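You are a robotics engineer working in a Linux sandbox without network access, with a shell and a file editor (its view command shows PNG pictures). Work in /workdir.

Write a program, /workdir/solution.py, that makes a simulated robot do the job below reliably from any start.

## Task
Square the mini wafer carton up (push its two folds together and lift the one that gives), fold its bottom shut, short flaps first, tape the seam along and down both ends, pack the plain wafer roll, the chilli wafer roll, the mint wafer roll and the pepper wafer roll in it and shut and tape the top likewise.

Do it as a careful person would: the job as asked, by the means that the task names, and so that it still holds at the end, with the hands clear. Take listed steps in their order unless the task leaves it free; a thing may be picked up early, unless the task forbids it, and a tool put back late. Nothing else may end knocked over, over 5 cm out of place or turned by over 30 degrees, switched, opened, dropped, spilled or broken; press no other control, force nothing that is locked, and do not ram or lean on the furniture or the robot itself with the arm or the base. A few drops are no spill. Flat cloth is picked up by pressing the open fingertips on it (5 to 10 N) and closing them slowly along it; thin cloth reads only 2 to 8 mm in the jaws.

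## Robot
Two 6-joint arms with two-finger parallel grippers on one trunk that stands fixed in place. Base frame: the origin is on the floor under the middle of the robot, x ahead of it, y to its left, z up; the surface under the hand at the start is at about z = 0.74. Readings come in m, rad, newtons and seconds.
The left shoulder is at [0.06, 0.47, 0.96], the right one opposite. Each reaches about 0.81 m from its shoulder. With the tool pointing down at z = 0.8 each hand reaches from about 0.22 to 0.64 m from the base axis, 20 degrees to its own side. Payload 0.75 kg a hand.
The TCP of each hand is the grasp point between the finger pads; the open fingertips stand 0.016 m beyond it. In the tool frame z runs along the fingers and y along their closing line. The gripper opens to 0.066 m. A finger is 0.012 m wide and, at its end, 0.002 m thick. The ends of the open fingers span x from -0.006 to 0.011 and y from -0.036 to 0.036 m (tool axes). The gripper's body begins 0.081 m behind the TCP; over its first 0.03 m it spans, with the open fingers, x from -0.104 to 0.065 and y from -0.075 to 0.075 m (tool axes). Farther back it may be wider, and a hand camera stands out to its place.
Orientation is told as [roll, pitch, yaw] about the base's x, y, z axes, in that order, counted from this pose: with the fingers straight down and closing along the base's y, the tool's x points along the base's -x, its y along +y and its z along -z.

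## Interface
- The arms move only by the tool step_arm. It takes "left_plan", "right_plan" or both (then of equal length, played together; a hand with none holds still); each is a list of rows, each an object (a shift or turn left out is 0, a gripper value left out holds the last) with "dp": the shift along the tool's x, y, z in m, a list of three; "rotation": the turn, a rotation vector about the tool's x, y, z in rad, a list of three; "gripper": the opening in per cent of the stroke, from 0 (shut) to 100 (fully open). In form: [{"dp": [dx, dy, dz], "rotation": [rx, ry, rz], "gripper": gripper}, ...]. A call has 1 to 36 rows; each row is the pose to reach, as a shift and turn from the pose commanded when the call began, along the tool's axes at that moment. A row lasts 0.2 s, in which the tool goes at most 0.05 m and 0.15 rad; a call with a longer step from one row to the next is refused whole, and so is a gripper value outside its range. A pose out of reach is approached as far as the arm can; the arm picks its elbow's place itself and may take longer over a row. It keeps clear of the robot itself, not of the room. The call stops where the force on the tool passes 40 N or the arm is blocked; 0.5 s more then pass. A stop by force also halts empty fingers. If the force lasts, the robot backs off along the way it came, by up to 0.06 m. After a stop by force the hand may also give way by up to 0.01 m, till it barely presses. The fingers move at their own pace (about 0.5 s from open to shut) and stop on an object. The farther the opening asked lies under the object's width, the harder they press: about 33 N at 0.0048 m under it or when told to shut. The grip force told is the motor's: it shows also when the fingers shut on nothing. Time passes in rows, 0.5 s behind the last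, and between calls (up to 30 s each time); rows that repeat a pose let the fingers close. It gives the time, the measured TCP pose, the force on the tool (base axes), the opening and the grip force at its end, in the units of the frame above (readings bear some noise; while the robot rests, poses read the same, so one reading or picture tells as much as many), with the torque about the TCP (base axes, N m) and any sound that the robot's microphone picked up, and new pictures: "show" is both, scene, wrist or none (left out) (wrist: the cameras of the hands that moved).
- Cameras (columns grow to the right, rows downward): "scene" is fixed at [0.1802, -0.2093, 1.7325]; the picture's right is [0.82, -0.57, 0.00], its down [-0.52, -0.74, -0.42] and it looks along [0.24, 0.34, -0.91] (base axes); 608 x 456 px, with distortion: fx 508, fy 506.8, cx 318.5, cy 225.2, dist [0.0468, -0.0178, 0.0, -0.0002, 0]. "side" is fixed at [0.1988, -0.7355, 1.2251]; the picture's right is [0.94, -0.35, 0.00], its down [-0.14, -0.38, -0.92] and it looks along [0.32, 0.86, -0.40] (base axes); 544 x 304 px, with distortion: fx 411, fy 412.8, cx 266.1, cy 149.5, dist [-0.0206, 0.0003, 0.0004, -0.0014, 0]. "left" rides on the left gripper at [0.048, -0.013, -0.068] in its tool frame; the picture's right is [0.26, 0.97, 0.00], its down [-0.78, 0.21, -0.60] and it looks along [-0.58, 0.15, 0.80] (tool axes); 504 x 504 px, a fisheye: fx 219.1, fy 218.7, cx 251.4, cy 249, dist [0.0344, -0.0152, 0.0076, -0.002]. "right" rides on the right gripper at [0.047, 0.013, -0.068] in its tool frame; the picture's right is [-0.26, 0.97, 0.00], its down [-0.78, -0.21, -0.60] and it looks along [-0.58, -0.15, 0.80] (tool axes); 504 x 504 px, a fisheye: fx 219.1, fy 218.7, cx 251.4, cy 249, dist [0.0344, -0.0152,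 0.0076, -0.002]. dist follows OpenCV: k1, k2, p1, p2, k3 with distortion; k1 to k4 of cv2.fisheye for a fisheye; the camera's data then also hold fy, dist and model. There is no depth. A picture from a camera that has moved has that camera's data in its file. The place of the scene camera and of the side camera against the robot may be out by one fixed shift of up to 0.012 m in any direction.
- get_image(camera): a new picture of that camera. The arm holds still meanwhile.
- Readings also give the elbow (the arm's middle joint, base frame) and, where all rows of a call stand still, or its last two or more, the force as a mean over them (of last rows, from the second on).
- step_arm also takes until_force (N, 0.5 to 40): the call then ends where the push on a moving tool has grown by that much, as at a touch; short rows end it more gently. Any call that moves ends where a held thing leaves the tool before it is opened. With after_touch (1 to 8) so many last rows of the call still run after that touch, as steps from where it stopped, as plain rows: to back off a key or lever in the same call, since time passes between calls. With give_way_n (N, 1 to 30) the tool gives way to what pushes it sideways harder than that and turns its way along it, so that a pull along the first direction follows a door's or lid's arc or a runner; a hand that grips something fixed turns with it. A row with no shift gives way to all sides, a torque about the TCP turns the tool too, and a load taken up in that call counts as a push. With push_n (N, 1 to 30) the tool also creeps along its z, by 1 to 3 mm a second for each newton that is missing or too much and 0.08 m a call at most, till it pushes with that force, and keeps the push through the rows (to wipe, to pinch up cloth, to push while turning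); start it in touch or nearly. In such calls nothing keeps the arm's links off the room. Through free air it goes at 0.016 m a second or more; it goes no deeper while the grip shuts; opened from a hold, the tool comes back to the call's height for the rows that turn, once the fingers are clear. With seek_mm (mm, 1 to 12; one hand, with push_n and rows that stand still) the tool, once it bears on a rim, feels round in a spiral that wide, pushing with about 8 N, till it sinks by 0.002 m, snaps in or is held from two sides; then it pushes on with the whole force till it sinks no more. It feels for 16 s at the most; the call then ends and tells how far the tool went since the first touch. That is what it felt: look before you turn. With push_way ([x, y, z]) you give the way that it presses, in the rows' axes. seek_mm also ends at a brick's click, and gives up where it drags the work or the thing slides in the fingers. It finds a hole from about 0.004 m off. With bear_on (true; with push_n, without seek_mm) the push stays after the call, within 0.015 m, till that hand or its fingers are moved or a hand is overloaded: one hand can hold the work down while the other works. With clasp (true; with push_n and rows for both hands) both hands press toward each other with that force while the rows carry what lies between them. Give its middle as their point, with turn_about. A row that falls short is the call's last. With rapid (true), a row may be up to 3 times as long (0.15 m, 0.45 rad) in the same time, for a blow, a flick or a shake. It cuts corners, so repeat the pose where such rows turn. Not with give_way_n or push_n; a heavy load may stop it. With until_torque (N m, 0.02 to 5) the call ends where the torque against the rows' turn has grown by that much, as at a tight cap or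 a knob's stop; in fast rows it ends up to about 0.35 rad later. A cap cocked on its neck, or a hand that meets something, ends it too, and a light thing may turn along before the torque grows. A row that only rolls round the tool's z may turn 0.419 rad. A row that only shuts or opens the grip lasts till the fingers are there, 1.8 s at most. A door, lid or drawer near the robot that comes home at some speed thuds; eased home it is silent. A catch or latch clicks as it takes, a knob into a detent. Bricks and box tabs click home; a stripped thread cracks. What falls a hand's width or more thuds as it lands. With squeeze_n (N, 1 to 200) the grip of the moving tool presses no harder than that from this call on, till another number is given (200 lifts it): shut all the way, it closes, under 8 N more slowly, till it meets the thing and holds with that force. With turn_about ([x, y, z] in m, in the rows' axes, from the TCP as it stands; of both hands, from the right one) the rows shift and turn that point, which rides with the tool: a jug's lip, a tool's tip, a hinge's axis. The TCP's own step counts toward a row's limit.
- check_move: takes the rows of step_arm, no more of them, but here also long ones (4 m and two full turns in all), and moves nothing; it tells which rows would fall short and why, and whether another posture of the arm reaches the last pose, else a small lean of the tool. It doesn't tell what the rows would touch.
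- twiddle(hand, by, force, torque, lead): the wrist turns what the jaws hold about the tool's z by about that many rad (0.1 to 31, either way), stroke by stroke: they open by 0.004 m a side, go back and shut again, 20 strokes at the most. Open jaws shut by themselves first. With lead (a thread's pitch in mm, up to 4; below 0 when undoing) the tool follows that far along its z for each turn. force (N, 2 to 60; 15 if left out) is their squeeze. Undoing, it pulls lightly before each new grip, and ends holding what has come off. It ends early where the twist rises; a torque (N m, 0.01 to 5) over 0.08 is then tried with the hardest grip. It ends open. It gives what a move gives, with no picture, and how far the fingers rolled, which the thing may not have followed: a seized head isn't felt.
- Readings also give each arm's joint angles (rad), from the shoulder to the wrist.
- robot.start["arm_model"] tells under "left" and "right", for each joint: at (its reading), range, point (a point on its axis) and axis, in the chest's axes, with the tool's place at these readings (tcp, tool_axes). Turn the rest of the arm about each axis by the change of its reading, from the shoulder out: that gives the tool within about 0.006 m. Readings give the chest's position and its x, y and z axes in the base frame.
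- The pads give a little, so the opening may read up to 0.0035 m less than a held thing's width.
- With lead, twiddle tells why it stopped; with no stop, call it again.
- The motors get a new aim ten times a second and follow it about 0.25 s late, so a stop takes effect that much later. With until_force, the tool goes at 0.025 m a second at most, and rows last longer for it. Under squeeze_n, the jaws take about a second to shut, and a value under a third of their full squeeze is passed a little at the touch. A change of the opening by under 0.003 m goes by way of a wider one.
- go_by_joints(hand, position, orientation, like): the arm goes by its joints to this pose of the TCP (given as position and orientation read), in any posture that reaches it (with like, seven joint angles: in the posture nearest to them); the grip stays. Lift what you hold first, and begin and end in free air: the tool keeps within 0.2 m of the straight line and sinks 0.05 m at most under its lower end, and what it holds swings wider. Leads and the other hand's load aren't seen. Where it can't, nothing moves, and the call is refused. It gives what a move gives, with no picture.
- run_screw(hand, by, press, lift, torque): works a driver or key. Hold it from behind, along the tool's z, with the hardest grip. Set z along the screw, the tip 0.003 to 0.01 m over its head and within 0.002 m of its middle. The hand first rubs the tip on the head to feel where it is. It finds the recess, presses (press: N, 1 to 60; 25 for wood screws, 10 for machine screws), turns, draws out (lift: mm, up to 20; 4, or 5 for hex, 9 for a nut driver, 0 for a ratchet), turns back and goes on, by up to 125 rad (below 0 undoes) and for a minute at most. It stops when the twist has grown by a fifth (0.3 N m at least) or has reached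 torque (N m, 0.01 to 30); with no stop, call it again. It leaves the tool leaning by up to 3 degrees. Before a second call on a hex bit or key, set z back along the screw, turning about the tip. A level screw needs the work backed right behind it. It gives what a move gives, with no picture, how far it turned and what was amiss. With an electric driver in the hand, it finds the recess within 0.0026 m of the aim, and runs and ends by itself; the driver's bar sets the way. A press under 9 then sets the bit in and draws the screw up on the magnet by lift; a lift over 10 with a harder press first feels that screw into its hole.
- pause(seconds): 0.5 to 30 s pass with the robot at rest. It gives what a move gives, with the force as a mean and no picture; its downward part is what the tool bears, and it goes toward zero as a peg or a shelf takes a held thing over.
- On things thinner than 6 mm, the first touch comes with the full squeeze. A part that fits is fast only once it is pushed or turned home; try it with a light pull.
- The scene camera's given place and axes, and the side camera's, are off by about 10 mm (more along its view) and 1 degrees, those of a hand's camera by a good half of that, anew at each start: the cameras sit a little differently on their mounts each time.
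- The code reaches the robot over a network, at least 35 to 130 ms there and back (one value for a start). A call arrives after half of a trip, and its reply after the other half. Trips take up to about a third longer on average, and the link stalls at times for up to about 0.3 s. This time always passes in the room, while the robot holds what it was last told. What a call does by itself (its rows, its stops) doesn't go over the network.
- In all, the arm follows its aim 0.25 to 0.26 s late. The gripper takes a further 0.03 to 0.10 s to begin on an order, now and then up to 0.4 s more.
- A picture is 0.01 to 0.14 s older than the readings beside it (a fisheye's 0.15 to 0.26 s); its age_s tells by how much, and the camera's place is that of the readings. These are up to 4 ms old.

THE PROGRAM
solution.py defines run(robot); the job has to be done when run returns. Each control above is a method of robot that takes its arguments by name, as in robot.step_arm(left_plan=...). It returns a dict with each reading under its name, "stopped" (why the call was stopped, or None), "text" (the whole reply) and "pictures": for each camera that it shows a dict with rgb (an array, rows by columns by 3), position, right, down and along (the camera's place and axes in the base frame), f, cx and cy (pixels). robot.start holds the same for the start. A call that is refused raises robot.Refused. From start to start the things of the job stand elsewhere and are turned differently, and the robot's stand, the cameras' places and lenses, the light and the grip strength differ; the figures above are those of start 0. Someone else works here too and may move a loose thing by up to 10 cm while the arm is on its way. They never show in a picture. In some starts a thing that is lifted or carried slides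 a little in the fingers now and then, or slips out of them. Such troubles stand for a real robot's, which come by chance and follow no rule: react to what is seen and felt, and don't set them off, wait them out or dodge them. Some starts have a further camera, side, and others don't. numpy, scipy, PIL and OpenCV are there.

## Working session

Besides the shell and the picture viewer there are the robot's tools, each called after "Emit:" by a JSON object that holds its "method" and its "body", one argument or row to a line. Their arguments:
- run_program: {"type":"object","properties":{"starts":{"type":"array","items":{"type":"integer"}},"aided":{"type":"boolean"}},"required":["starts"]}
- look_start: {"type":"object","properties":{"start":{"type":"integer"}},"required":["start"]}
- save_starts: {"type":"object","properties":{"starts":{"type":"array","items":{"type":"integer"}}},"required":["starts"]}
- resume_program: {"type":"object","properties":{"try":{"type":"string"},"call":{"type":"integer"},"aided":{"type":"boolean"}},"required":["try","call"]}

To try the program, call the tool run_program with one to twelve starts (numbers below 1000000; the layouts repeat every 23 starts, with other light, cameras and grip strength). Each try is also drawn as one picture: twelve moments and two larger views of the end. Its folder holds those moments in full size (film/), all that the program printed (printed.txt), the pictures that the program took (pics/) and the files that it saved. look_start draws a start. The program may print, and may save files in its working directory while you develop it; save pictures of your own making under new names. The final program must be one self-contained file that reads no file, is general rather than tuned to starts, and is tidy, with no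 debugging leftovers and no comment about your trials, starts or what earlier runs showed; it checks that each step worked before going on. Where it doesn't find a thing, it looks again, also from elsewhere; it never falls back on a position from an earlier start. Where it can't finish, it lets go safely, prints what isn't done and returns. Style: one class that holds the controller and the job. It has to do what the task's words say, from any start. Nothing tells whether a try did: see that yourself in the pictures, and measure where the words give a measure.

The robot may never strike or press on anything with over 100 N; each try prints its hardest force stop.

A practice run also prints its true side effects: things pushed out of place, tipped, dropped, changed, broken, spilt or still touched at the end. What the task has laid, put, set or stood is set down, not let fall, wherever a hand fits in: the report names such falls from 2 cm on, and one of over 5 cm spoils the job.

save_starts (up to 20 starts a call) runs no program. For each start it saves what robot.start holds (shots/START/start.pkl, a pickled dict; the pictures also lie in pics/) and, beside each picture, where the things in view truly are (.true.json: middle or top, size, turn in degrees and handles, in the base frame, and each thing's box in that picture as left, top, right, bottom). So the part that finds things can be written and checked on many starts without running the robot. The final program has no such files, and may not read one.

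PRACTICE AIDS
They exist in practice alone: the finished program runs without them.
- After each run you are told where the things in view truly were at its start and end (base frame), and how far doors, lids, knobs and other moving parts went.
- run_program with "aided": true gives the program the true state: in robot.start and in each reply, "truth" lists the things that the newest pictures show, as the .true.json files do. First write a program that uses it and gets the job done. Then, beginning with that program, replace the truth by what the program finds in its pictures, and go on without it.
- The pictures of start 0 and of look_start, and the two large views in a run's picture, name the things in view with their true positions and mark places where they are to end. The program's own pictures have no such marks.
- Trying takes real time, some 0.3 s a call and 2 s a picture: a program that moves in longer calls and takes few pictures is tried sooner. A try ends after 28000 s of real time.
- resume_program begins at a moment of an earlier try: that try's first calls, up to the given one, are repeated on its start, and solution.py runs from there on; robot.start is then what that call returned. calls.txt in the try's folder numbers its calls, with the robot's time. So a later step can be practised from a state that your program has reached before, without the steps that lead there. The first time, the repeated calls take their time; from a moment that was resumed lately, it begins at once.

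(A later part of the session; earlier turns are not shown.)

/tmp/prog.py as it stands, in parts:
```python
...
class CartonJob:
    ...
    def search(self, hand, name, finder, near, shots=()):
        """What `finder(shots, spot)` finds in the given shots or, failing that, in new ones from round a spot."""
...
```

View /workdir/runs/115_start161/film.png

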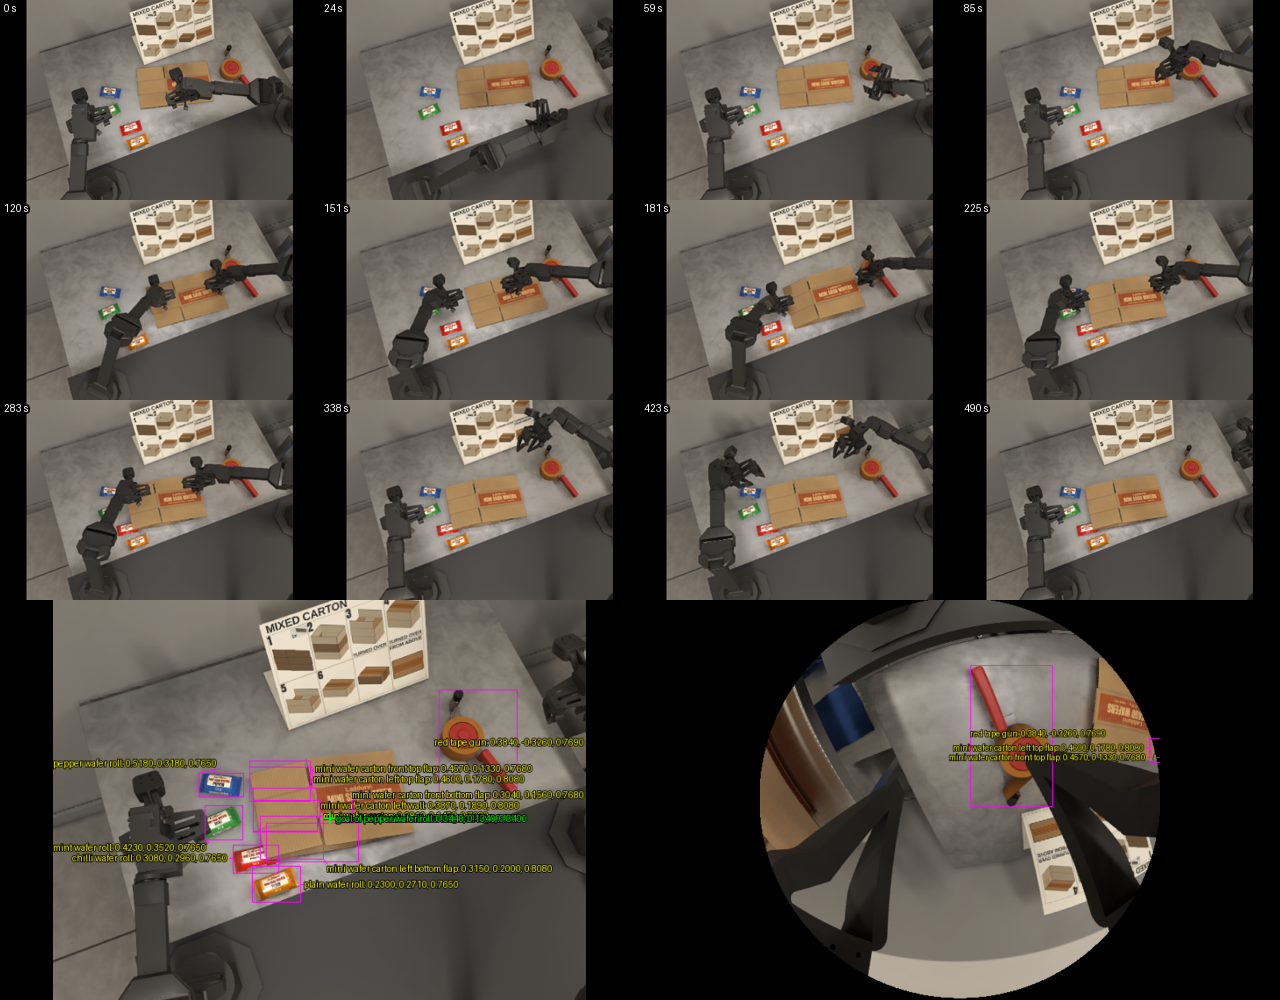

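```bash
cd /workdir; grep -E "square_up" runs/115_start162/moves.txt | sed -n '/^#169/,$p' | head -16 | cut -c1-130; cat > /tmp/e.py <<'EOF'
import glob,re
for f in sorted(glob.glob('/workdir/runs/1[01][0-9]_start*/moves.txt')):
    r=f.split('/')[-2]
    L=[l for l in open(f) if ' square_up ' in l]
    if not L: continue
    N=[l for l in open(f.replace('moves','notes'))]
    for k,l in enumerate(L):
        if re.search(r'square_up \|l \d+,\d+,8[45]\d',l) and k>3 and k+2<len(L):
            g=lambda s: re.search(r'\|r (\S+) e=(\S+) F=(\S+)',s).groups()
            n=int(l.split()[0][1:])
            box=next(x for x in N if ' box ' in x and x[0]=='#' and int(x.split()[0][1:])>n)
            print(r[:13].ljust(13),'lift',g(L[k-4])[2].ljust(9),'72',g(L[k-2])[2].ljust(10),'press',g(L[k-1])[1].ljust(10),g(L[k-1])[2].ljust(10),'96',g(L[k+1])[1].ljust(11),g(L[k+1])[2].ljust(10),'112',g(L[k+2])[2].ljust(9),re.search(r'sh \d+',box).group())
EOF
python /tmp/e.py
```

```text
#169 square_up |l 351,131,761 e=1,1,-0 F=0,-0,1 g=3/0 |r 383,-275,761 e=0,0,-0 F=1,0,1 g=4/0 
#170 square_up |l 349,132,741 e=-2,2,-1 F=-3,5,11 g=4/1 |r 380,-277,748 e=-2,-1,-1 F=-2,-1,2 g=4/0 
#171 square_up |r 383,-258,749 e=2,-1,0 F=-3,-3,1 g=4/0 
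#172 square_up |l 349,133,741 e=-2,3,-2 F=-8,13,11 g=1/0 |r 383,-254,751 e=2,3,2 F=-2,-13,2 g=2/0 
#173 square_up |r 383,-250,782 e=2,5,4 F=1,-11,0 g=3/0 
#174 square_up |r 381,-233,822 e=1,6,6 F=1,-8,2 g=3/0 
#175 square_up |r 372,-164,878 e=-2,1,0 F=-4,-13,5 g=18/0 
#176 square_up |r 371,-166,876 e=-2,-0,-2 F=-1,-10,22 g=19/0 
#177 square_up |l 347,180,853 e=-0,0,1 F=2,-2,-2 g=3/0 
#178 square_up |r 367,-108,882 e=-2,-2,-2 F=1,-2,20 g=20/4 
#179 square_up |r 365,-69,873 e=-1,-2,-2 F=-2,-6,15 g=19/0 
#180 square_up |r 364,-66,852 e=-1,-10,-17 F=-3,-9,5 g=18/0 
#182 square_up |r 372,-141,883 e=0,-0,-0 F=4,3,-1 g=19/0 
#183 square_up |r 375,-202,942 e=-2,-2,-2 F=-0,1,-2 g=19/0 
105_start10   lift -0,-11,-2 72 -5,-12,6   press 0,1,1      -0,-9,25   96 -0,-1,2     0,-2,21    112 -2,-6,15  sh 88
105_start14   lift -1,-11,-1 72 -5,-11,3   press 0,1,0      1,-7,20    96 0,-2,-1     1,-3,20    112 -1,-6,14  sh 88
105_start23   lift -0,-12,-1 72 -5,-13,6   press -1,1,-1    1,-8,25    96 -1,-4,-0    2,-3,20    112 -2,-5,15  sh 87
105_start6    lift -1,-9,-2  72 -4,-12,5   press -1,2,0     -0,-10,25  96 -1,-1,-1    -0,-1,21   112 -2,-6,15  sh 89
106_start24   lift -1,-1,-3  72 -2,-3,-1   press -12,2,-21  0,0,1      96 -13,-11,-34 -3,-2,0    112 -3,-3,-0  sh 2
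106_start24   lift -0,-1,-2  72 -3,-2,-0   press -12,1,-23  0,-0,1     96 -12,-10,-34 -3,-3,-0   112 -2,-4,1   sh 2
106_start24   lift -1,-13,-1 72 -5,-12,5   press -1,1,-1    -1,-10,26  96 -1,-1,-2    0,-1,21    112 -2,-5,15  sh 87
106_start28   lift -1,-12,-2 72 -4,-12,3   press -2,2,-1    0,-7,21    96 -2,-2,-1    2,-2,20    112 -2,-7,15  sh 88
106_start3    lift 0,-11,-2  72 -5,-11,5   press -2,1,-1    1,-9,24    96 -1,-1,-2    1,-1,21    112 -3,-8,16  sh 88
106_start46   lift -0,-9,-2  72 -5,-11,6   press 1,2,1      1,-8,27    96 -0,-3,1     1,-2,21    112 -3,-6,16  sh 88
106_start6    lift 0,-11,-2  72 -2,-10,3   press -1,2,0     -0,-9,24   96 -1,-2,-0    2,-2,21    112 -3,-6,15  sh 88
107_start25   lift -0,-13,-1 72 -6,-13,6   press -1,0,0     -2,-11,26  96 -1,-1,-1    1,-1,20    112 -4,-7,15  sh 86
107_start27   lift 0,0,-2    72 -4,-2,-0   press -12,4,-19  -0,-0,1    96 -12,-8,-30  -3,-2,0    112 -4,-3,0   sh 3
107_start27   lift -0,-15,-2 72 -4,-14,2   press -1,-2,-1   -1,-11,23  96 -2,-1,-2    1,-2,19    112 -1,-5,13  sh 88
107_start29   lift 0,-12,-2  72 -4,-14,7   press 0,1,1      0,-12,28   96 -1,-0,-1    1,-2,20    112 -1,-5,14  sh 89
107_start39   lift -1,-10,-2 72 -4,-10,4   press -1,1,-1    0,-8,22    96 -1,-2,-0    1,-1,20    112 -1,-3,13  sh 86
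107_start69   lift 0,-10,-2  72 -4,-10,3   press -2,2,-0    -0,-8,22   96 -1,-2,-1    0,-2,22    112 -2,-8,16  sh 87
109_start49   lift 2,-13,-2  72 -4,-16,7   press -2,1,-1    -1,-9,23   96 -2,-2,-1    0,-1,20    112 -1,-7,15  sh 86
109_start51   lift 0,-13,-1  72 -4,-13,4   press -1,0,-1    -1,-9,23   96 -1,-1,-1    -0,-2,21   112 -3,-7,15  sh 86
109_start62   lift -1,-9,-2  72 -4,-12,4   press -0,2,0     -1,-9,24   96 -0,-2,0     0,-3,20    112 -2,-6,15  sh 88
112_start115  lift -1,-11,-3 72 -4,-10,4   press -2,1,-1    1,-8,22    96 -2,-3,-2    1,-3,20    112 -2,-6,14  sh 88
112_start29   lift 1,-12,-2  72 -6,-15,8   press -0,1,1     -0,-11,23  96 -0,-0,1     1,-1,21    112 -1,-5,14  sh 89
112_start62   lift -2,-10,-3 72 -3,-10,3   press -1,1,0     1,-8,22    96 -0,-2,1     1,-3,19    112 -0,-4,15  sh 88
112_start70   lift -1,-1,-2  72 -2,-3,-0   press -11,3,-21  1,0,1      96 -12,-10,-33 -3,-3,-0   112 -4,-3,0   sh 2
112_start70   lift -1,-0,-3  72 -3,-2,-0   press -13,1,-23  1,0,1      96 -13,-11,-35 -3,-3,0    112 -3,-3,-0  sh 2
112_start70   lift 0,-13,-1  72 -5,-15,4   press -1,0,-1    1,-11,24   96 -1,-1,-2    0,-3,20    112 -3,-6,14  sh 91
112_start71   lift -1,-12,-2 72 -5,-14,6   press -1,-0,-1   -0,-11,25  96 -1,-1,-1    1,-2,21    112 -3,-6,15  sh 87
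112_start72   lift 1,-11,-2  72 -3,-11,5   press -1,1,-1    2,-9,25    96 -1,-2,-0    3,-1,21    112 -3,-8,16  sh 88
112_start74   lift -1,-9,-2  72 -2,-5,4    press -2,-3,-3   -2,-14,31  96 -11,-11,-30 -3,-2,-1   112 -2,-2,0   sh 17
112_start74   lift -3,-4,1   72 -3,-7,4    press -1,1,-1    -1,-10,26  96 -1,-3,-0    0,-3,23    112 -2,-4,16  sh 89
112_start76   lift -2,-10,-2 72 -5,-10,5   press -0,3,3     -1,-8,23   96 -1,-0,2     1,-3,22    112 -2,-4,16  sh 90
112_start80   lift -0,-11,-1 72 -5,-9,2    press -1,1,-0    -1,-8,22   96 -1,-2,-1    2,-3,20    112 -3,-6,14  sh 91
112_start84   lift -0,-13,-3 72 -4,-12,4   press 0,0,1      0,-9,22    96 -1,-2,0     0,-3,21    112 -2,-7,16  sh 86
114_start116  lift 1,-9,-1   72 -3,-11,3   press -2,2,-1    1,-8,22    96 -1,-1,-1    -0,-2,21   112 -3,-7,15  sh 91
114_start117  lift 1,-12,-0  72 -5,-12,5   press -2,1,-0    0,-10,26   96 -2,-0,-1    0,-1,21    112 -5,-8,16  sh 87
114_start118  lift 1,-10,-3  72 -4,-13,6   press -1,2,-0    1,-9,23    96 -2,-1,-2    2,-2,21    112 -4,-7,15  sh 87
114_start119  lift 1,-1,-3   72 -3,-2,-0   press -12,3,-20  0,0,2      96 -12,-8,-31  -3,-3,1    112 -2,-3,1   sh 4
114_start119  lift -0,-12,-2 72 -5,-13,4   press -1,-0,-1   0,-12,28   96 -1,-2,-1    1,-2,19    112 -1,-6,13  sh 87
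114_start120  lift -0,-12,-0 72 -6,-11,4   press -2,2,-1    -1,-10,24  96 -2,-2,-2    0,-3,20    112 -2,-7,15  sh 86
114_start121  lift 1,-13,-1  72 -4,-13,6   press -0,1,1     0,-10,24   96 -0,-1,0     1,-2,20    112 -2,-6,16  sh 89
114_start130  lift -2,-14,-1 72 -3,-13,5   press -0,0,0     -0,-11,27  96 -0,-2,1     1,-2,20    112 -2,-7,16  sh 88
114_start138  lift 1,0,-1    72 -3,-3,-0   press -10,-0,-19 0,0,1      96 -13,-9,-34  -3,-3,1    112 -2,-2,-0  sh 3
114_start138  lift -1,-13,-1 72 -6,-14,4   press -0,0,-1    -0,-10,25  96 0,-2,-1     1,-2,20    112 -1,-5,14  sh 86
114_start140  lift -0,-12,-2 72 -5,-15,6   press -0,-1,-0   -0,-11,26  96 -1,1,-1     2,-1,21    112 -4,-9,15  sh 87
114_start94   lift 0,-14,-1  72 -5,-14,7   press -1,-1,-0   -2,-12,27  96 -1,-3,-1    2,-2,21    112 -4,-6,15  sh 86
115_start140  lift 0,-11,-2  72 -4,-14,6   press 0,1,-0     1,-10,26   96 -0,1,-1     1,-3,21    112 -3,-6,15  sh 88
115_start161  lift -1,-0,-2  72 -3,-4,-0   press -10,0,-22  0,1,1      96 -12,-10,-34 -3,-3,-0   112 -3,-4,-0  sh 3
115_start161  lift -1,-7,-2  72 -2,-6,6    press -1,-1,-2   -2,-12,25  96 -12,-11,-33 -3,-3,0    112 -3,-4,0   sh 17
115_start161  lift -3,-3,0   72 -2,-6,3    press -1,1,-1    -1,-9,30   96 -11,-13,-42 -3,-4,-1   112 -3,-6,1   sh 8
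115_start162  lift -1,-0,-2  72 -3,-2,0    press -13,-0,-23 -1,-1,1    96 -12,-11,-34 -3,-3,1    112 -3,-4,-1  sh 2
115_start162  lift 1,-8,-1   72 -2,-7,5    press -2,-0,-1   -1,-12,27  96 -13,-10,-34 -3,-3,0    112 -2,-4,1   sh 18
115_start162  lift -3,-2,0   72 -2,-9,5    press -2,3,0     -0,-9,29   96 -12,-12,-41 -3,-4,1    112 -3,-5,0   sh 24
115_start162  lift 1,-11,0   72 -4,-13,5   press -2,-0,-2   -1,-10,22  96 -2,-2,-2    1,-2,20    112 -2,-6,15  sh 91
115_start163  lift 0,-13,-1  72 -5,-12,4   press -2,1,-0    -1,-9,22   96 -1,-1,-2    1,-2,20    112 -1,-5,13  sh 87
115_start164  lift 2,-11,-2  72 -4,-13,6   press -2,1,0     -1,-10,25  96 -1,2,-1     -0,-1,20   112 -4,-7,16  sh 87
115_start165  lift -0,0,-3   72 -3,-2,-0   press -10,2,-18  0,-0,1     96 -12,-9,-27  -2,-2,-0   112 -2,-2,1   sh 2
115_start165  lift 0,0,-3    72 -3,-2,-1   press -11,2,-18  -0,0,1     96 -11,-9,-28  -2,-4,-0   112 -3,-2,1   sh 3
115_start165  lift -0,-14,-1 72 -4,-13,4   press -1,-0,-1   -1,-12,26  96 -0,-1,-2    2,-2,20    112 -1,-6,13  sh 87
115_start166  lift -1,-11,-1 72 -4,-13,4   press -2,-0,-1   -0,-9,23   96 -1,-3,-2    -0,-3,20   112 -1,-4,14  sh 88
115_start167  lift 0,-12,-1  72 -6,-12,6   press 0,2,1      0,-12,31   96 -1,-0,0     1,-2,20    112 -4,-7,15  sh 88
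115_start170  lift 0,0,-2    72 -3,-4,-0   press -9,2,-17   -0,0,1     96 -12,-10,-32 -4,-4,0    112 -3,-4,1   sh 2
115_start170  lift 0,-1,-3   72 -2,-3,-1   press -10,2,-18  1,-0,1     96 -12,-10,-32 -2,-2,1    112 -2,-3,1   sh 2
115_start170  lift -2,-9,-2  72 -4,-12,4   press -1,1,-0    0,-10,21   96 -0,-2,-1    1,-3,20    112 -1,-4,12  sh 90
115_start175  lift -1,-11,-2 72 -5,-12,6   press 1,2,1      0,-9,26    96 -1,-3,-0    1,-3,20    112 -2,-5,13  sh 89
115_start180  lift -2,-10,-2 72 -4,-11,5   press 0,2,0      1,-8,24    96 -1,-1,-0    2,-2,21    112 -1,-5,15  sh 89
115_start184  lift -0,-11,-2 72 -4,-12,6   press -1,3,-1    1,-7,25    96 -1,-3,-0    0,-3,21    112 -2,-6,15  sh 88
```

```bash
cd /workdir; cat > /tmp/e.py <<'EOF'
import glob,re
rows=[]
for f in sorted(glob.glob('/workdir/runs/1[01][0-9]_start*/moves.txt')):
    r=f.split('/')[-2]
    A=open(f).read().split('\n')
    S=[l for l in A if ' slide_flat ' in l]
    L=[l for l in A if ' square_up ' in l]
    if not L: continue
    g=lambda s: re.search(r'\|r (\S+) e=(\S+) F=(\S+) g=(\S+)',s).groups()
    sz=g(S[2])[0].split(',')[2] if S else '-'
    out=[]
    for k,l in enumerate(L):
        if re.search(r'square_up \|l \d+,\d+,7[56]\d.*\|r \d+,-\d+,7[56]\d',l) and k+5<len(L) and 'STOP' not in L[k+1]:
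            a=g(L[k+2]); b=g(L[k+3]); c=g(L[k+4]); d=g(L[k+5])
            out.append(f"z{a[0].split(',')[2][1:]} e{b[1]} F{b[2].split(',')[1]} g{b[3]} >{c[2].split(',')[1]} g{c[3]}")
    print(r[:13].ljust(13),sz,' | '.join(out))
EOF
python /tmp/e.py
```

```text
105_start10   754 z50 e3,4,2 F-14 g1/0 >-11 g2/0
105_start14   752 z49 e4,4,1 F-12 g0/0 >-11 g0/0
105_start23   753 z49 e3,6,1 F-11 g0/0 >-12 g0/0
105_start6    754 z49 e2,4,1 F-12 g1/0 >-9 g2/0
106_start24   751 z49 e1,8,2 F-9 g5/4 >-1 g3/0 | z51 e2,8,2 F-9 g4/4 >-1 g3/0 | z47 e3,3,0 F-15 g2/0 >-13 g2/0
106_start28   751 z48 e1,4,0 F-14 g1/0 >-12 g2/0
106_start3    752 z49 e0,5,0 F-12 g1/0 >-11 g1/0
106_start46   753 z49 e3,4,2 F-13 g1/0 >-9 g2/0
106_start6    754 z49 e2,5,1 F-11 g1/0 >-11 g2/0
107_start25   753 z48 e3,3,0 F-13 g2/0 >-13 g2/0
107_start27   751 z50 e3,7,2 F-11 g3/5 >-11 g3/5 | z53 e-0,15,3 F-1 g3/0 >0 g3/0 | z48 e5,1,1 F-16 g0/0 >-15 g1/0
107_start29   755 z50 e2,4,1 F-12 g0/0 >-12 g0/0
107_start39   752 z50 e2,4,1 F-12 g0/0 >-10 g1/0
107_start69   753 z49 e2,6,1 F-13 g1/0 >-10 g1/0
109_start49   752 z48 e1,4,-0 F-13 g2/0 >-13 g2/0
109_start51   751 z48 e1,4,0 F-13 g0/0 >-13 g0/0
109_start62   753 z49 e3,5,2 F-11 g0/0 >-9 g1/0
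112_start115  752 z48 e4,4,2 F-15 g1/0 >-11 g2/0
112_start29   755 z50 e3,4,1 F-13 g0/0 >-12 g0/0
112_start62   753 z49 e3,6,2 F-12 g0/0 >-10 g0/0
112_start70   752 z48 e2,7,3 F-9 g4/4 >-1 g2/0 | z51 e-3,14,3 F-1 g2/0 >-0 g2/0 | z48 e3,4,2 F-13 g0/0 >-13 g0/0
112_start71   752 z48 e2,4,1 F-13 g0/0 >-12 g0/0
112_start72   753 z50 e2,4,1 F-12 g2/0 >-11 g2/0
112_start74   750 z49 e3,6,2 F-12 g5/6 >-9 g5/4
112_start76   756 z49 e2,5,0 F-11 g2/0 >-10 g2/0
112_start80   752 z49 e4,3,1 F-14 g1/0 >-11 g1/0
112_start84   753 z50 e3,3,2 F-13 g1/0 >-13 g1/0
114_start116  752 z49 e1,4,0 F-13 g1/0 >-9 g1/0
114_start117  753 z49 e1,3,0 F-14 g1/0 >-12 g1/0
114_start118  753 z49 e1,4,0 F-14 g0/0 >-10 g1/0
114_start119  752 z49 e2,7,2 F-8 g5/3 >-10 g6/5 | z52 e1,6,1 F-10 g6/4 >-1 g3/0 | z47 e4,4,3 F-13 g0/0 >-12 g0/0
114_start120  751 z48 e2,5,1 F-13 g0/0 >-12 g0/0
114_start121  754 z50 e3,4,2 F-13 g2/0 >-13 g2/0
114_start130  754 z49 e3,3,1 F-17 g1/0 >-14 g1/0
114_start138  752 z50 e1,7,3 F-10 g4/4 >-10 g5/4 | z52 e3,12,5 F-2 g3/0 >0 g3/0 | z47 e3,3,0 F-16 g1/0 >-13 g1/0
114_start140  752 z49 e3,3,1 F-14 g1/0 >-12 g1/0
114_start94   752 z48 e2,2,-0 F-14 g1/0 >-14 g1/0
115_start140  752 z49 e2,4,1 F-14 g1/0 >-11 g2/0
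115_start161  752 z49 e3,8,3 F-8 g3/3 >-0 g2/0 | z50 e2,7,1 F-9 g5/4 >-7 g5/3
115_start162  751 z49 e1,7,2 F-9 g4/4 >-0 g2/0 | z51 e0,6,1 F-10 g4/4 >-8 g4/4 | z49 e2,3,2 F-13 g2/0 >-11 g3/0
115_start163  752 z48 e2,4,-0 F-12 g2/0 >-13 g2/0
115_start164  753 z49 e2,4,0 F-13 g1/0 >-11 g1/0
115_start165  751 z50 e2,7,2 F-10 g5/4 >0 g4/0 | z52 e-0,15,4 F-1 g2/0 >0 g2/0 | z48 e4,2,1 F-17 g1/0 >-14 g1/0
115_start166  751 z48 e3,3,1 F-13 g0/0 >-11 g0/0
115_start167  754 z50 e2,5,1 F-13 g2/0 >-12 g2/0
115_start170  753 z50 e4,9,4 F-9 g6/5 >0 g4/0 | z52 e2,12,4 F-1 g4/0 >-1 g4/0 | z47 e5,5,2 F-13 g0/0 >-9 g1/0
115_start175  752 z51 e2,3,2 F-13 g2/0 >-11 g2/0
115_start180  753 z49 e4,4,2 F-12 g2/0 >-10 g2/0
115_start184  752 z48 e1,5,0 F-13 g2/0 >-11 g2/0
```

```bash
cd /workdir; wc -l src/*.py; cat src/0_head.py src/1_motion.py
```

```text
  205 src/0_head.py
  234 src/1_motion.py
  195 src/2_vision.py
  280 src/3_find.py
  175 src/4_square.py
  111 src/5_shut.py
  305 src/6_tape.py
  145 src/7_pack.py
  119 src/8_job.py
 1769 total
"""Square up the mini wafer carton, shut and tape its bottom, pack four rolls, shut and tape its top.

Lengths are in metres, forces in newtons, joint angles in radians and all other angles in degrees.
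A pose is (position, axes); a row of a motion is (position, axes, jaw gap or None).
"""
import contextlib
import math

import cv2
import numpy as np
from scipy import sparse
from scipy.spatial.transform import Rotation

X, Y, Z = np.eye(3)
HANDS = ('left', 'right')
SIDE = {'left': 1, 'right': -1}
TABLE = 0.74

# The arms; the left one mirrors the right one.
SHOULDER = np.array([0.06, -0.47, 0.96])
MIRROR = np.diag([1.0, -1.0, 1.0])
TOOL_DOWN = np.diag([-1.0, 1.0, -1.0])
UPPER_ARM, FOREARM, HAND, ELBOW_BEND = 0.3059, 0.3, 0.1997, 0.1974
JOINT_LOW = np.array([-3.054, -1.815, 0.035, -3.054, -1.832, -3.054])
JOINT_HIGH = np.array([3.054, 1.221, 3.106, 3.054, 2.199, 3.054])
JOINT_STIFFNESS = np.array([150.0, 230.0, 220.0, 55.0, 75.0, 10.0])
STROKE, TIP = 0.066, 0.016
FINGER = np.array([(x, y, 0.019) for x in (-0.006, 0.004) for y in (-0.002, 0.005)]
                  + [(x, y, -0.06) for x in (-0.028, 0.028) for y in (-0.001, 0.034)])
HAND_HULL = np.array(
    [(0, y, TIP) for y in (-0.035, 0, 0.035)] + [(x, y, -0.035) for x in (-0.012, 0.012) for y in (-0.048, 0.048)]
    + [(x, y, z) for x in (-0.028, 0.028) for y in (-0.075, -0.03, 0.03, 0.075) for z in (-0.081, -0.111)]
    + [(x, y, z) for x in (-0.104, -0.065) for y in (-0.022, 0.022) for z in (-0.096, -0.13)]
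    + [(0.065, y, -0.066) for y in (-0.025, 0.025)]
    + [(x, y, -0.2) for x in (-0.035, 0.035) for y in (-0.035, 0.035)])
CALIBRATION_POSTURES = np.array([
    (-0.07, 0.44, 1.82, 1.02, 1.16, -1.89), (1.33, -0.23, 2.15, -0.96, 0.85, -2.74),
    (1.52, 0.97, 0.56, -0.65, 1.82, -0.33), (1.36, -0.01, 2.26, -1.29, 0.82, 0.33),
    (0.84, 1.03, 0.50, 0.61, 1.59, 1.85), (-0.01, 0.05, 2.11, 1.01, 1.28, 2.09),
    (0.85, 0.20, 1.45, 0.30, 1.15, 0.60)])

# The carton: inner length and width, flap length, the card's thickness, and the hinges' heights over its middle.
LENGTH, WIDTH, FLAP, CARD = 0.24, 0.145, 0.073, 0.0036
LONG_HINGE, SHORT_HINGE = 0.041, 0.037
END = LENGTH / 2 + CARD
RIM, FLAT = 0.002, 10
FLAPS = ('near', 'far', 'left', 'right')
CLOSING_SITE, PACKING_SITE = (0.366, -0.05), (0.366, 0.015)
TAPING_SITE, TURNING_SITE = (0.383, -0.094, 144), (0.385, -0.04, 90)
ASIDE_SITES = (0.37, 0.04, 150), (0.39, 0.04, 90), (0.42, -0.06, 90)
ROLLS, ROLL_RADIUS = ('plain', 'chilli', 'mint', 'pepper'), 0.025

# Colours: the range of hue, and the saturations at which a pixel begins to count and counts in full.
COLOURS = {'card': (24, 100, 0.12, 0.26), 'red': (-30, 24, 0.14, 0.3), 'label': (26, 48, 0.45, 0.6),
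           'plain': (50, 95, 0.55, 0.8), 'chilli': (-15, 24, 0.5, 0.9),
           'mint': (110, 175, 0.25, 0.55), 'pepper': (190, 260, 0.22, 0.45)}


def sin(angle):
    return math.sin(math.radians(angle))


def cos(angle):
    return math.cos(math.radians(angle))


def unit(vector):
    return np.asarray(vector, float) / np.linalg.norm(vector)


def heading(angle):
    return np.array([cos(angle), sin(angle), 0.0])


def rotation(vector):
    return Rotation.from_rotvec(vector).as_matrix()


def rotation_vector(matrix):
    return Rotation.from_matrix(matrix).as_rotvec()


def turn(axis, angle):
    return rotation(unit(axis) * math.radians(angle))


def about_y(radians):
    c, s = math.cos(radians), math.sin(radians)
    return np.array([[c, 0, s], [0, 1, 0], [-s, 0, c]])


def about_z(radians):
    c, s = math.cos(radians), math.sin(radians)
    return np.array([[c, -s, 0], [s, c, 0], [0, 0, 1]])


def frame(along, x):
    """Tool axes with the fingers pointing `along` and the tool's x as near to `x` as can be."""
    along = unit(along)
    x = unit(x - along * (x @ along))
    return np.column_stack([x, np.cross(along, x), along])


def tip_at(point, axes, gap=None):
    return point - axes[:, 2] * TIP, axes, gap


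def hand_outline(row):
    """Points on the backs of a hand's fingers and round its body."""
    position, axes, gap = row
    backs = [(x, side * (gap / 2 + 0.002 + 0.27 * back), TIP - back)
             for x in (-0.012, 0.012) for side in (-1, 1) for back in np.linspace(0, 0.08, 9)]
    return position + np.vstack([backs, HAND_HULL[7:]]) @ axes.T


def between(start, end, count):
    """`count` evenly spaced poses after `start`, the last one at `end`."""
    swing = rotation_vector(end[1] @ start[1].T)
    return [(start[0] + (end[0] - start[0]) * k / count, rotation(swing * k / count) @ start[1])
            for k in range(1, count + 1)]


def distance(a, b):
    """The shift (m) and the turn (rad) between two poses."""
    return np.linalg.norm(a[0] - b[0]), np.linalg.norm(rotation_vector(a[1] @ b[1].T))


def forward(hand, q):
    elbow = SHOULDER + about_z(q[0]) @ about_y(q[1] + ELBOW_BEND)[:, 2] * UPPER_ARM
    forearm = about_z(q[0]) @ about_y(q[1] + q[2])
    axes = forearm @ about_z(q[3]) @ about_y(q[4]) @ about_z(q[5])
    position = elbow + forearm[:, 2] * FOREARM + axes[:, 2] * HAND
    return (MIRROR @ position, MIRROR @ axes @ MIRROR) if hand == 'left' else (position, axes)


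def inverse(hand, pose, near=None):
    """The joint angles for a pose (those nearest to `near`, if given), or None beyond the arm's length."""
    position, axes = (MIRROR @ pose[0], MIRROR @ pose[1] @ MIRROR) if hand == 'left' else pose[:2]
    wrist = position - axes[:, 2] * HAND - SHOULDER
    bend = (wrist @ wrist - UPPER_ARM ** 2 - FOREARM ** 2) / (2 * UPPER_ARM * FOREARM)
    if abs(bend) > 1:
        return None
    elbow, waist = math.acos(bend), math.atan2(wrist[1], wrist[0])
    shoulder = (math.atan2(math.hypot(wrist[0], wrist[1]), wrist[2])
                - math.atan2(FOREARM * math.sin(elbow), UPPER_ARM + FOREARM * bend))
    rest = (about_z(waist) @ about_y(shoulder + elbow)).T @ axes
    q = np.array([waist, shoulder - ELBOW_BEND, elbow + ELBOW_BEND, math.atan2(rest[1, 2], rest[0, 2]),
                  math.acos(np.clip(rest[2, 2], -1, 1)), math.atan2(rest[2, 1], -rest[2, 0])])
    if near is None:
        return q
    options = np.array([q, q * [1, 1, 1, 1, -1, 1] + [0, 0, 0, math.pi, 0, math.pi]])
    options = near + (options - near + math.pi) % math.tau - math.pi
    return options[np.abs(options - near).sum(axis=1).argmin()]


def jacobian(hand, q):
    position, axes = forward(hand, q)
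    columns = []
    for nudge in np.eye(6) * 1e-5:
        moved, turned = forward(hand, q + nudge)
        spin = turned @ axes.T
        columns.append([*(moved - position), spin[2, 1], spin[0, 2], spin[1, 0]])
    return np.array(columns).T / 1e-5


def joint_lag(q, way):
    """How far the soft joints come to rest behind their command, having last moved `way` (-1 to 1)."""
    lever = UPPER_ARM * math.sin(q[1] + ELBOW_BEND) + 0.6 * FOREARM * math.sin(q[1] + q[2]) + 0.01
    rising = np.array([3.2, 1.2 - 14 * lever, 3.4, 3.0, 3.5, 3.3])
    falling = np.array([-2.9, -15 - 82 * lever, -13.6, -3.0, -3.7, -3.3])
    return (rising + falling + way * (rising - falling)) / 2000


def ramp(values, low, high):
    return np.clip((values - low) / (high - low), 0, 1)


def slab(centre, *half_edges):
    """The corners of a block."""
    corners = np.array([centre], float)
    for edge in half_edges:
        corners = np.vstack([corners + edge, corners - edge])
    return corners


def disc(centre, first, second, half_height):
    """Points round both rims of a cylinder."""
    angles = np.linspace(0, math.tau, 24, endpoint=False)[:, None]
    rim = centre + np.cos(angles) * first + np.sin(angles) * second
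    return np.vstack([rim + half_height, rim - half_height])


# The tape gun in its own frame: handle, roll, hub and the tape's run to the roller.
GUN_PARTS = [(slab((X + Y) * 0.001, X * 0.065, Y * 0.0105, Z * 0.015), 'red'),
             (disc(np.array([0.125, 0.0275, 0]), X * 0.054, Y * 0.054, Z * 0.025), 'card'),
             (disc(np.array([0.125, 0.0275, 0.025]), X * 0.0355, Y * 0.0355, Z * 0.001), 'red'),
             (slab(np.array([0.198, 0.003, 0]), np.array([0.024, -0.046, 0]), Z * 0.025), 'card')]
# Seen from its other side, it also shows the hub's back and a grey plate.
GUN_BACK = [(GUN_PARTS[2][0] * [1, 1, -1], 'red'),
            (np.array([(x, y, -0.028) for x, y in ((0.049, 0.039), (0.154, 0.039), (0.234, -0.027), (0.229, -0.038),
                                                   (0.049, -0.016))]), None)]
ROLLER, ROLLER_RADIUS = np.array([0.23, -0.03, 0]), 0.015
GUN_GRASP, GUN_MIDDLE, GUN_WEIGHT = 0.04, 0.089, 3.4


class CartonJob:
    """The arms' controller, the vision and the job. A step that fails raises RuntimeError."""

    def __init__(self, robot):
        self.robot = robot
        self.reply = robot.start
        self.offset = {hand: np.zeros(6) for hand in HANDS}
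        self.sent, self.aim, self.joints, self.way, self.push, self.anchored = {}, {}, {}, {}, {}, {}
        self.told_mount = {}
        for hand in HANDS:
            self.take_over(hand)
            position, axes = self.read_pose(hand)
            place, view = self.told_camera(robot.start['pictures'][hand])
            self.told_mount[hand] = axes.T @ (place - position), axes.T @ view
        self.mount = dict(self.told_mount)
        self.white = {}
        self.load = {hand: np.zeros((0, 3)) for hand in HANDS}
        self.sounds = ''
        self.leaflet_foot = 0.62
        self.box, self.outcomes = None, []
        self.put_down = {}
        self.gun = self.gun_place = self.held = None
        self.gun_taken = self.strip_laid = False
        self.rolls, self.packed, self.misses = {}, {}, []
        self.long_flaps_set = False
        self.taped = set()
        self.squarings = self.strips = 0

    # ------------------------------------------------------------------ moving the arms

    def read_pose(self, hand):
        axes = Rotation.from_euler('xyz', self.reply[hand + '_orientation']).as_matrix() @ TOOL_DOWN
        return np.array(self.reply[hand + '_position']), axes

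    def read_joints(self, hand):
        return np.delete(np.array(self.reply[hand + '_joint angles']), 2)

    def pose(self, hand):
        """Where the tool truly is."""
        return forward(hand, self.read_joints(hand) + self.offset[hand])

    def tip(self, hand):
        position, axes = self.pose(hand)
        return position + axes[:, 2] * TIP

    def gap(self, hand):
        return self.reply[hand + '_finger_gap']

    def holding(self, hand):
        return len(self.load[hand]) > 0

    def take_over(self, hand):
        """Go on from where the arm stands; its command is unknown until it next goes by its joints."""
        self.sent[hand], self.aim[hand] = self.read_pose(hand), self.pose(hand)
        self.joints[hand] = self.read_joints(hand)
        self.way[hand], self.push[hand], self.anchored[hand] = np.zeros(6), np.zeros(3), False

    def solve(self, hand, pose, near=None, margin=0.0):
        """The joint readings that truly put the tool at a pose, or None if it is out of reach."""
        q = inverse(hand, pose, None if near is None else near + self.offset[hand])
        if q is None:
            return None
        q = q - self.offset[hand]
        return q if min((q - JOINT_LOW).min(), (JOINT_HIGH - q).min()) >= margin else None

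    @staticmethod
    def wrist(hand, row):
        """The way from the shoulder to the wrist."""
        return row[0] - row[1][:, 2] * HAND - SHOULDER * [1, -SIDE[hand], 1]

    def leeway(self, hand, rows):
        """How far the joints keep from their limits through some rows; minus infinity where the arm can't follow."""
        postures = [self.solve(hand, row) for row in rows]
        if any(q is None for q in postures) or np.abs(np.diff(postures, axis=0)).max() > 1.5:
            return -np.inf
        return min((postures - JOINT_LOW).min(), (JOINT_HIGH - postures).min(), np.abs(postures)[:, 4].min())

    def call(self, control, **arguments):
        try:
            self.reply = getattr(self.robot, control)(**arguments)
        except self.robot.Refused as refusal:
            raise RuntimeError(f'the robot refused a move ({refusal})') from refusal
        self.sounds += ' '.join(line for line in self.reply['text'].split('\n') if 'heard' in line)

    def commands(self, hand, track, push, rise):
        """For each row: the command that makes up for the joints' lag and adds the push, and the arm's state."""
        q, way, rows = self.joints[hand], self.way[hand], []
        for k, row in enumerate(track):
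            goal = self.solve(hand, row, q)
            if goal is None or np.abs(goal - q).max() > 0.8:
                raise RuntimeError(f'the {hand} arm does not reach {np.round(row[0], 3)}')
            way, q = np.clip(way + (goal - q) / 0.002, -1, 1), goal
            force = self.push[hand] + (push - self.push[hand]) * min(1, (k + 1) / rise)
            give = jacobian(hand, q)[:3].T @ force / JOINT_STIFFNESS if force.any() else 0
            rows.append((forward(hand, q + joint_lag(q, way) + give), row[:2], q, way, row[2]))
        return rows

    def play(self, tracks, push=None, rise=None, hold=1, **options):
        """Run one list of rows for each hand. `push` (a force for each hand) builds up over `rise` rows and stays."""
        count = max(map(len, tracks.values()))
        push = {hand: np.array((push or {}).get(hand, self.push[hand]), float) for hand in tracks}
        plans = {hand: self.commands(hand, track + track[-1:] * (count + hold - len(track)), push[hand], rise or count)
                 for hand, track in tracks.items()}
        rows, last = [], dict(self.sent)
        for k in range(count + hold):
            spans = np.array([distance(last[hand], plan[k][0]) for hand, plan in plans.items()])
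            pieces = max(1, math.ceil((spans / (0.049, 0.147)).max()))
            lines = {hand: between(last[hand], plan[k][0], pieces) for hand, plan in plans.items()}
            rows += [{hand: (lines[hand][j], *plans[hand][k][1:]) for hand in plans} for j in range(pieces)]
            last = {hand: plan[k][0] for hand, plan in plans.items()}
        self.push.update(push)
        for first in range(0, len(rows), 36):
            chunk, arguments = rows[first:first + 36], dict(options)
            for hand in plans:
                position, axes = self.sent[hand]
                arguments[hand + '_plan'] = [
                    {'dp': (axes.T @ (command[0] - position)).tolist(),
                     'rotation': rotation_vector(axes.T @ command[1]).tolist(),
                     **({} if gap is None else {'gripper': float(np.clip(100 * gap / STROKE, 0, 100))})}
                    for command, *_, gap in (row[hand] for row in chunk)]
            self.call('step_arm', **arguments)
            for hand in plans:
                self.sent[hand], self.aim[hand], self.joints[hand], self.way[hand] = chunk[-1][hand][:4]
            if self.reply['stopped']:
                for hand in HANDS:
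                    self.take_over(hand)
                raise RuntimeError(self.reply['stopped'])

    def move(self, goals, speed=0.025, spin=0.1, rows=1, **options):
        """Straight lines through one row, or a list of rows, for each hand; `speed` and `spin` are per row."""
        goals = {hand: goal if isinstance(goal, list) else [goal] for hand, goal in goals.items()}
        tracks, last = {hand: [] for hand in goals}, dict(self.aim)
        for k in range(max(map(len, goals.values()))):
            leg = {hand: goal[min(k, len(goal) - 1)] for hand, goal in goals.items()}
            spans = np.array([distance(last[hand], row) for hand, row in leg.items()])
            count = max(rows, math.ceil((spans / (speed, spin)).max() - 1e-6))
            for hand, row in leg.items():
                tracks[hand] += [(*pose, row[2]) for pose in between(last[hand], row, count)]
            last = leg
        self.play(tracks, **options)

    def shift(self, shifts, **options):
        self.move({hand: (self.aim[hand][0] + by, self.aim[hand][1], None) for hand, by in shifts.items()}, **options)

    def sweep(self, row_at, keys, rows, hands=HANDS, **options):
        """Follow `row_at(hand, *key)` while the key glides through `keys`, in `rows` rows from each to the next."""
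        keys = np.array(keys, float)
        steps = [a + (b - a) * k / rows for a, b in zip(keys, keys[1:]) for k in range(1, rows + 1)]
        self.play({hand: [row_at(hand, *key) for key in [keys[0]] + steps] for hand in hands}, **options)

    def grip(self, hand, gap, **options):
        self.play({hand: [(*self.aim[hand], gap)]}, hold=3, **options)

    def let_go(self, hand, gap):
        self.load[hand] = np.zeros((0, 3))
        self.grip(hand, gap, squeeze_n=200)

    def press(self, push, rows=4):
        self.play({hand: [(*self.aim[hand], None)] * rows for hand in push}, push=push, hold=2)

    def release(self, shifts, **options):
        self.shift(shifts, push=dict.fromkeys(shifts, np.zeros(3)), rise=1, **options)

    def clearance(self, hand, pose):
        """How far a hand and its load keep from the table's things, the deck, the leaflet and the other hand."""
        points = pose[0] + np.vstack([HAND_HULL, self.load[hand]]) @ pose[1].T
        x, _, z = points.T
        other = self.aim['left' if hand == 'right' else 'right']
        room = [z - 0.8, np.maximum(x - 0.165, z - 0.835), (self.leaflet_foot - x) * sin(60) + (z - TABLE) * cos(60),
                np.linalg.norm(points - other[0] + other[1][:, 2] * 0.08, axis=1) - 0.11]
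        return np.array([part.min() for part in room] + [self.apart(self.box, points) if self.box else 1])

    def allowed(self, hand, rows):
        """Whether the arm can follow some rows without coming nearer to the robot's body than the robot lets it."""
        if self.leeway(hand, rows) < 0:
            return False
        position, axes = self.sent[hand]
        plan = [{'dp': (axes.T @ (place - position)).tolist(), 'rotation': rotation_vector(axes.T @ turned).tolist()}
                for place, turned in (forward(hand, self.solve(hand, row)) for row in rows)]
        return "robot's body" not in self.robot.check_move(**{hand + '_plan': plan})['text']

    def route(self, hand, goal):
        """Joint postures that lead to the goal's through free air."""
        start = self.joints[hand]

        def room(q):
            return self.clearance(hand, forward(hand, q + self.offset[hand]))

        def free(a, b):
            needed = np.minimum(0.025, np.minimum(room(a), room(b)) - 0.003)
            shares = np.linspace(0, 1, 3 + int(np.abs(b - a).max() / 0.05))[1:-1]
            return all((room(a + (b - a) * share) >= needed).all() for share in shares)

        def raised(q, height):
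            position, axes = forward(hand, q + self.offset[hand])
            lifted = self.solve(hand, (position + Z * height, axes), q, 0.02)
            return q - [0, 2 * height, 0, 0, 0, 0] if lifted is None else lifted

        rest = self.solve(hand, self.rest_pose(hand))
        detours = [[]] + [[raised(start, a), raised(goal, b)][(a == 0):2 - (b == 0)] for a, b in (
            (0, 0.05), (0.05, 0), (0.05, 0.05), (0, 0.11), (0.11, 0), (0.11, 0.11), (0.18, 0.18))]
        detours += [[rest]] + [[raised(start, height), rest, raised(goal, height)] for height in (0.08, 0.2)]
        for detour in detours:
            stops = [start, *detour, goal]
            if all(free(a, b) for a, b in zip(stops, stops[1:])):
                return stops
        raise RuntimeError(f'the {hand} arm finds no free way')

    def travel(self, goals, hold=1):
        """Go through free air to a row for each hand."""
        tracks = {}
        for hand, row in goals.items():
            goal = self.solve(hand, row)
            if goal is None:
                raise RuntimeError(f'the {hand} arm does not reach {np.round(row[0], 3)}')
            stops, tracks[hand] = self.route(hand, goal), []
            for a, b in zip(stops, stops[1:]):
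                shift, swing = distance(forward(hand, a), forward(hand, b))
                count = math.ceil(max(shift / 0.04, swing / 0.13, np.abs(b - a).max() / 0.17, 1))
                tracks[hand] += [(*forward(hand, a + (b - a) * k / count + self.offset[hand]), row[2])
                                 for k in range(1, count + 1)]
        self.play(tracks, push={hand: self.push[hand] * self.holding(hand) for hand in goals}, hold=hold)
        for hand in goals:
            if not self.anchored[hand]:
                q = self.joints[hand]
                position, axes = self.sent[hand] = forward(hand, q + joint_lag(q, self.way[hand]))
                self.call('go_by_joints', hand=hand, position=position.tolist(), like=np.insert(q, 2, 0).tolist(),
                          orientation=Rotation.from_matrix(axes @ TOOL_DOWN).as_euler('xyz').tolist())
                self.anchored[hand] = not self.reply['stopped']

    @staticmethod
    def rest_pose(hand, gap=None):
        return np.array([0.3, SIDE[hand] * 0.42, 1.05]), TOOL_DOWN, gap
```

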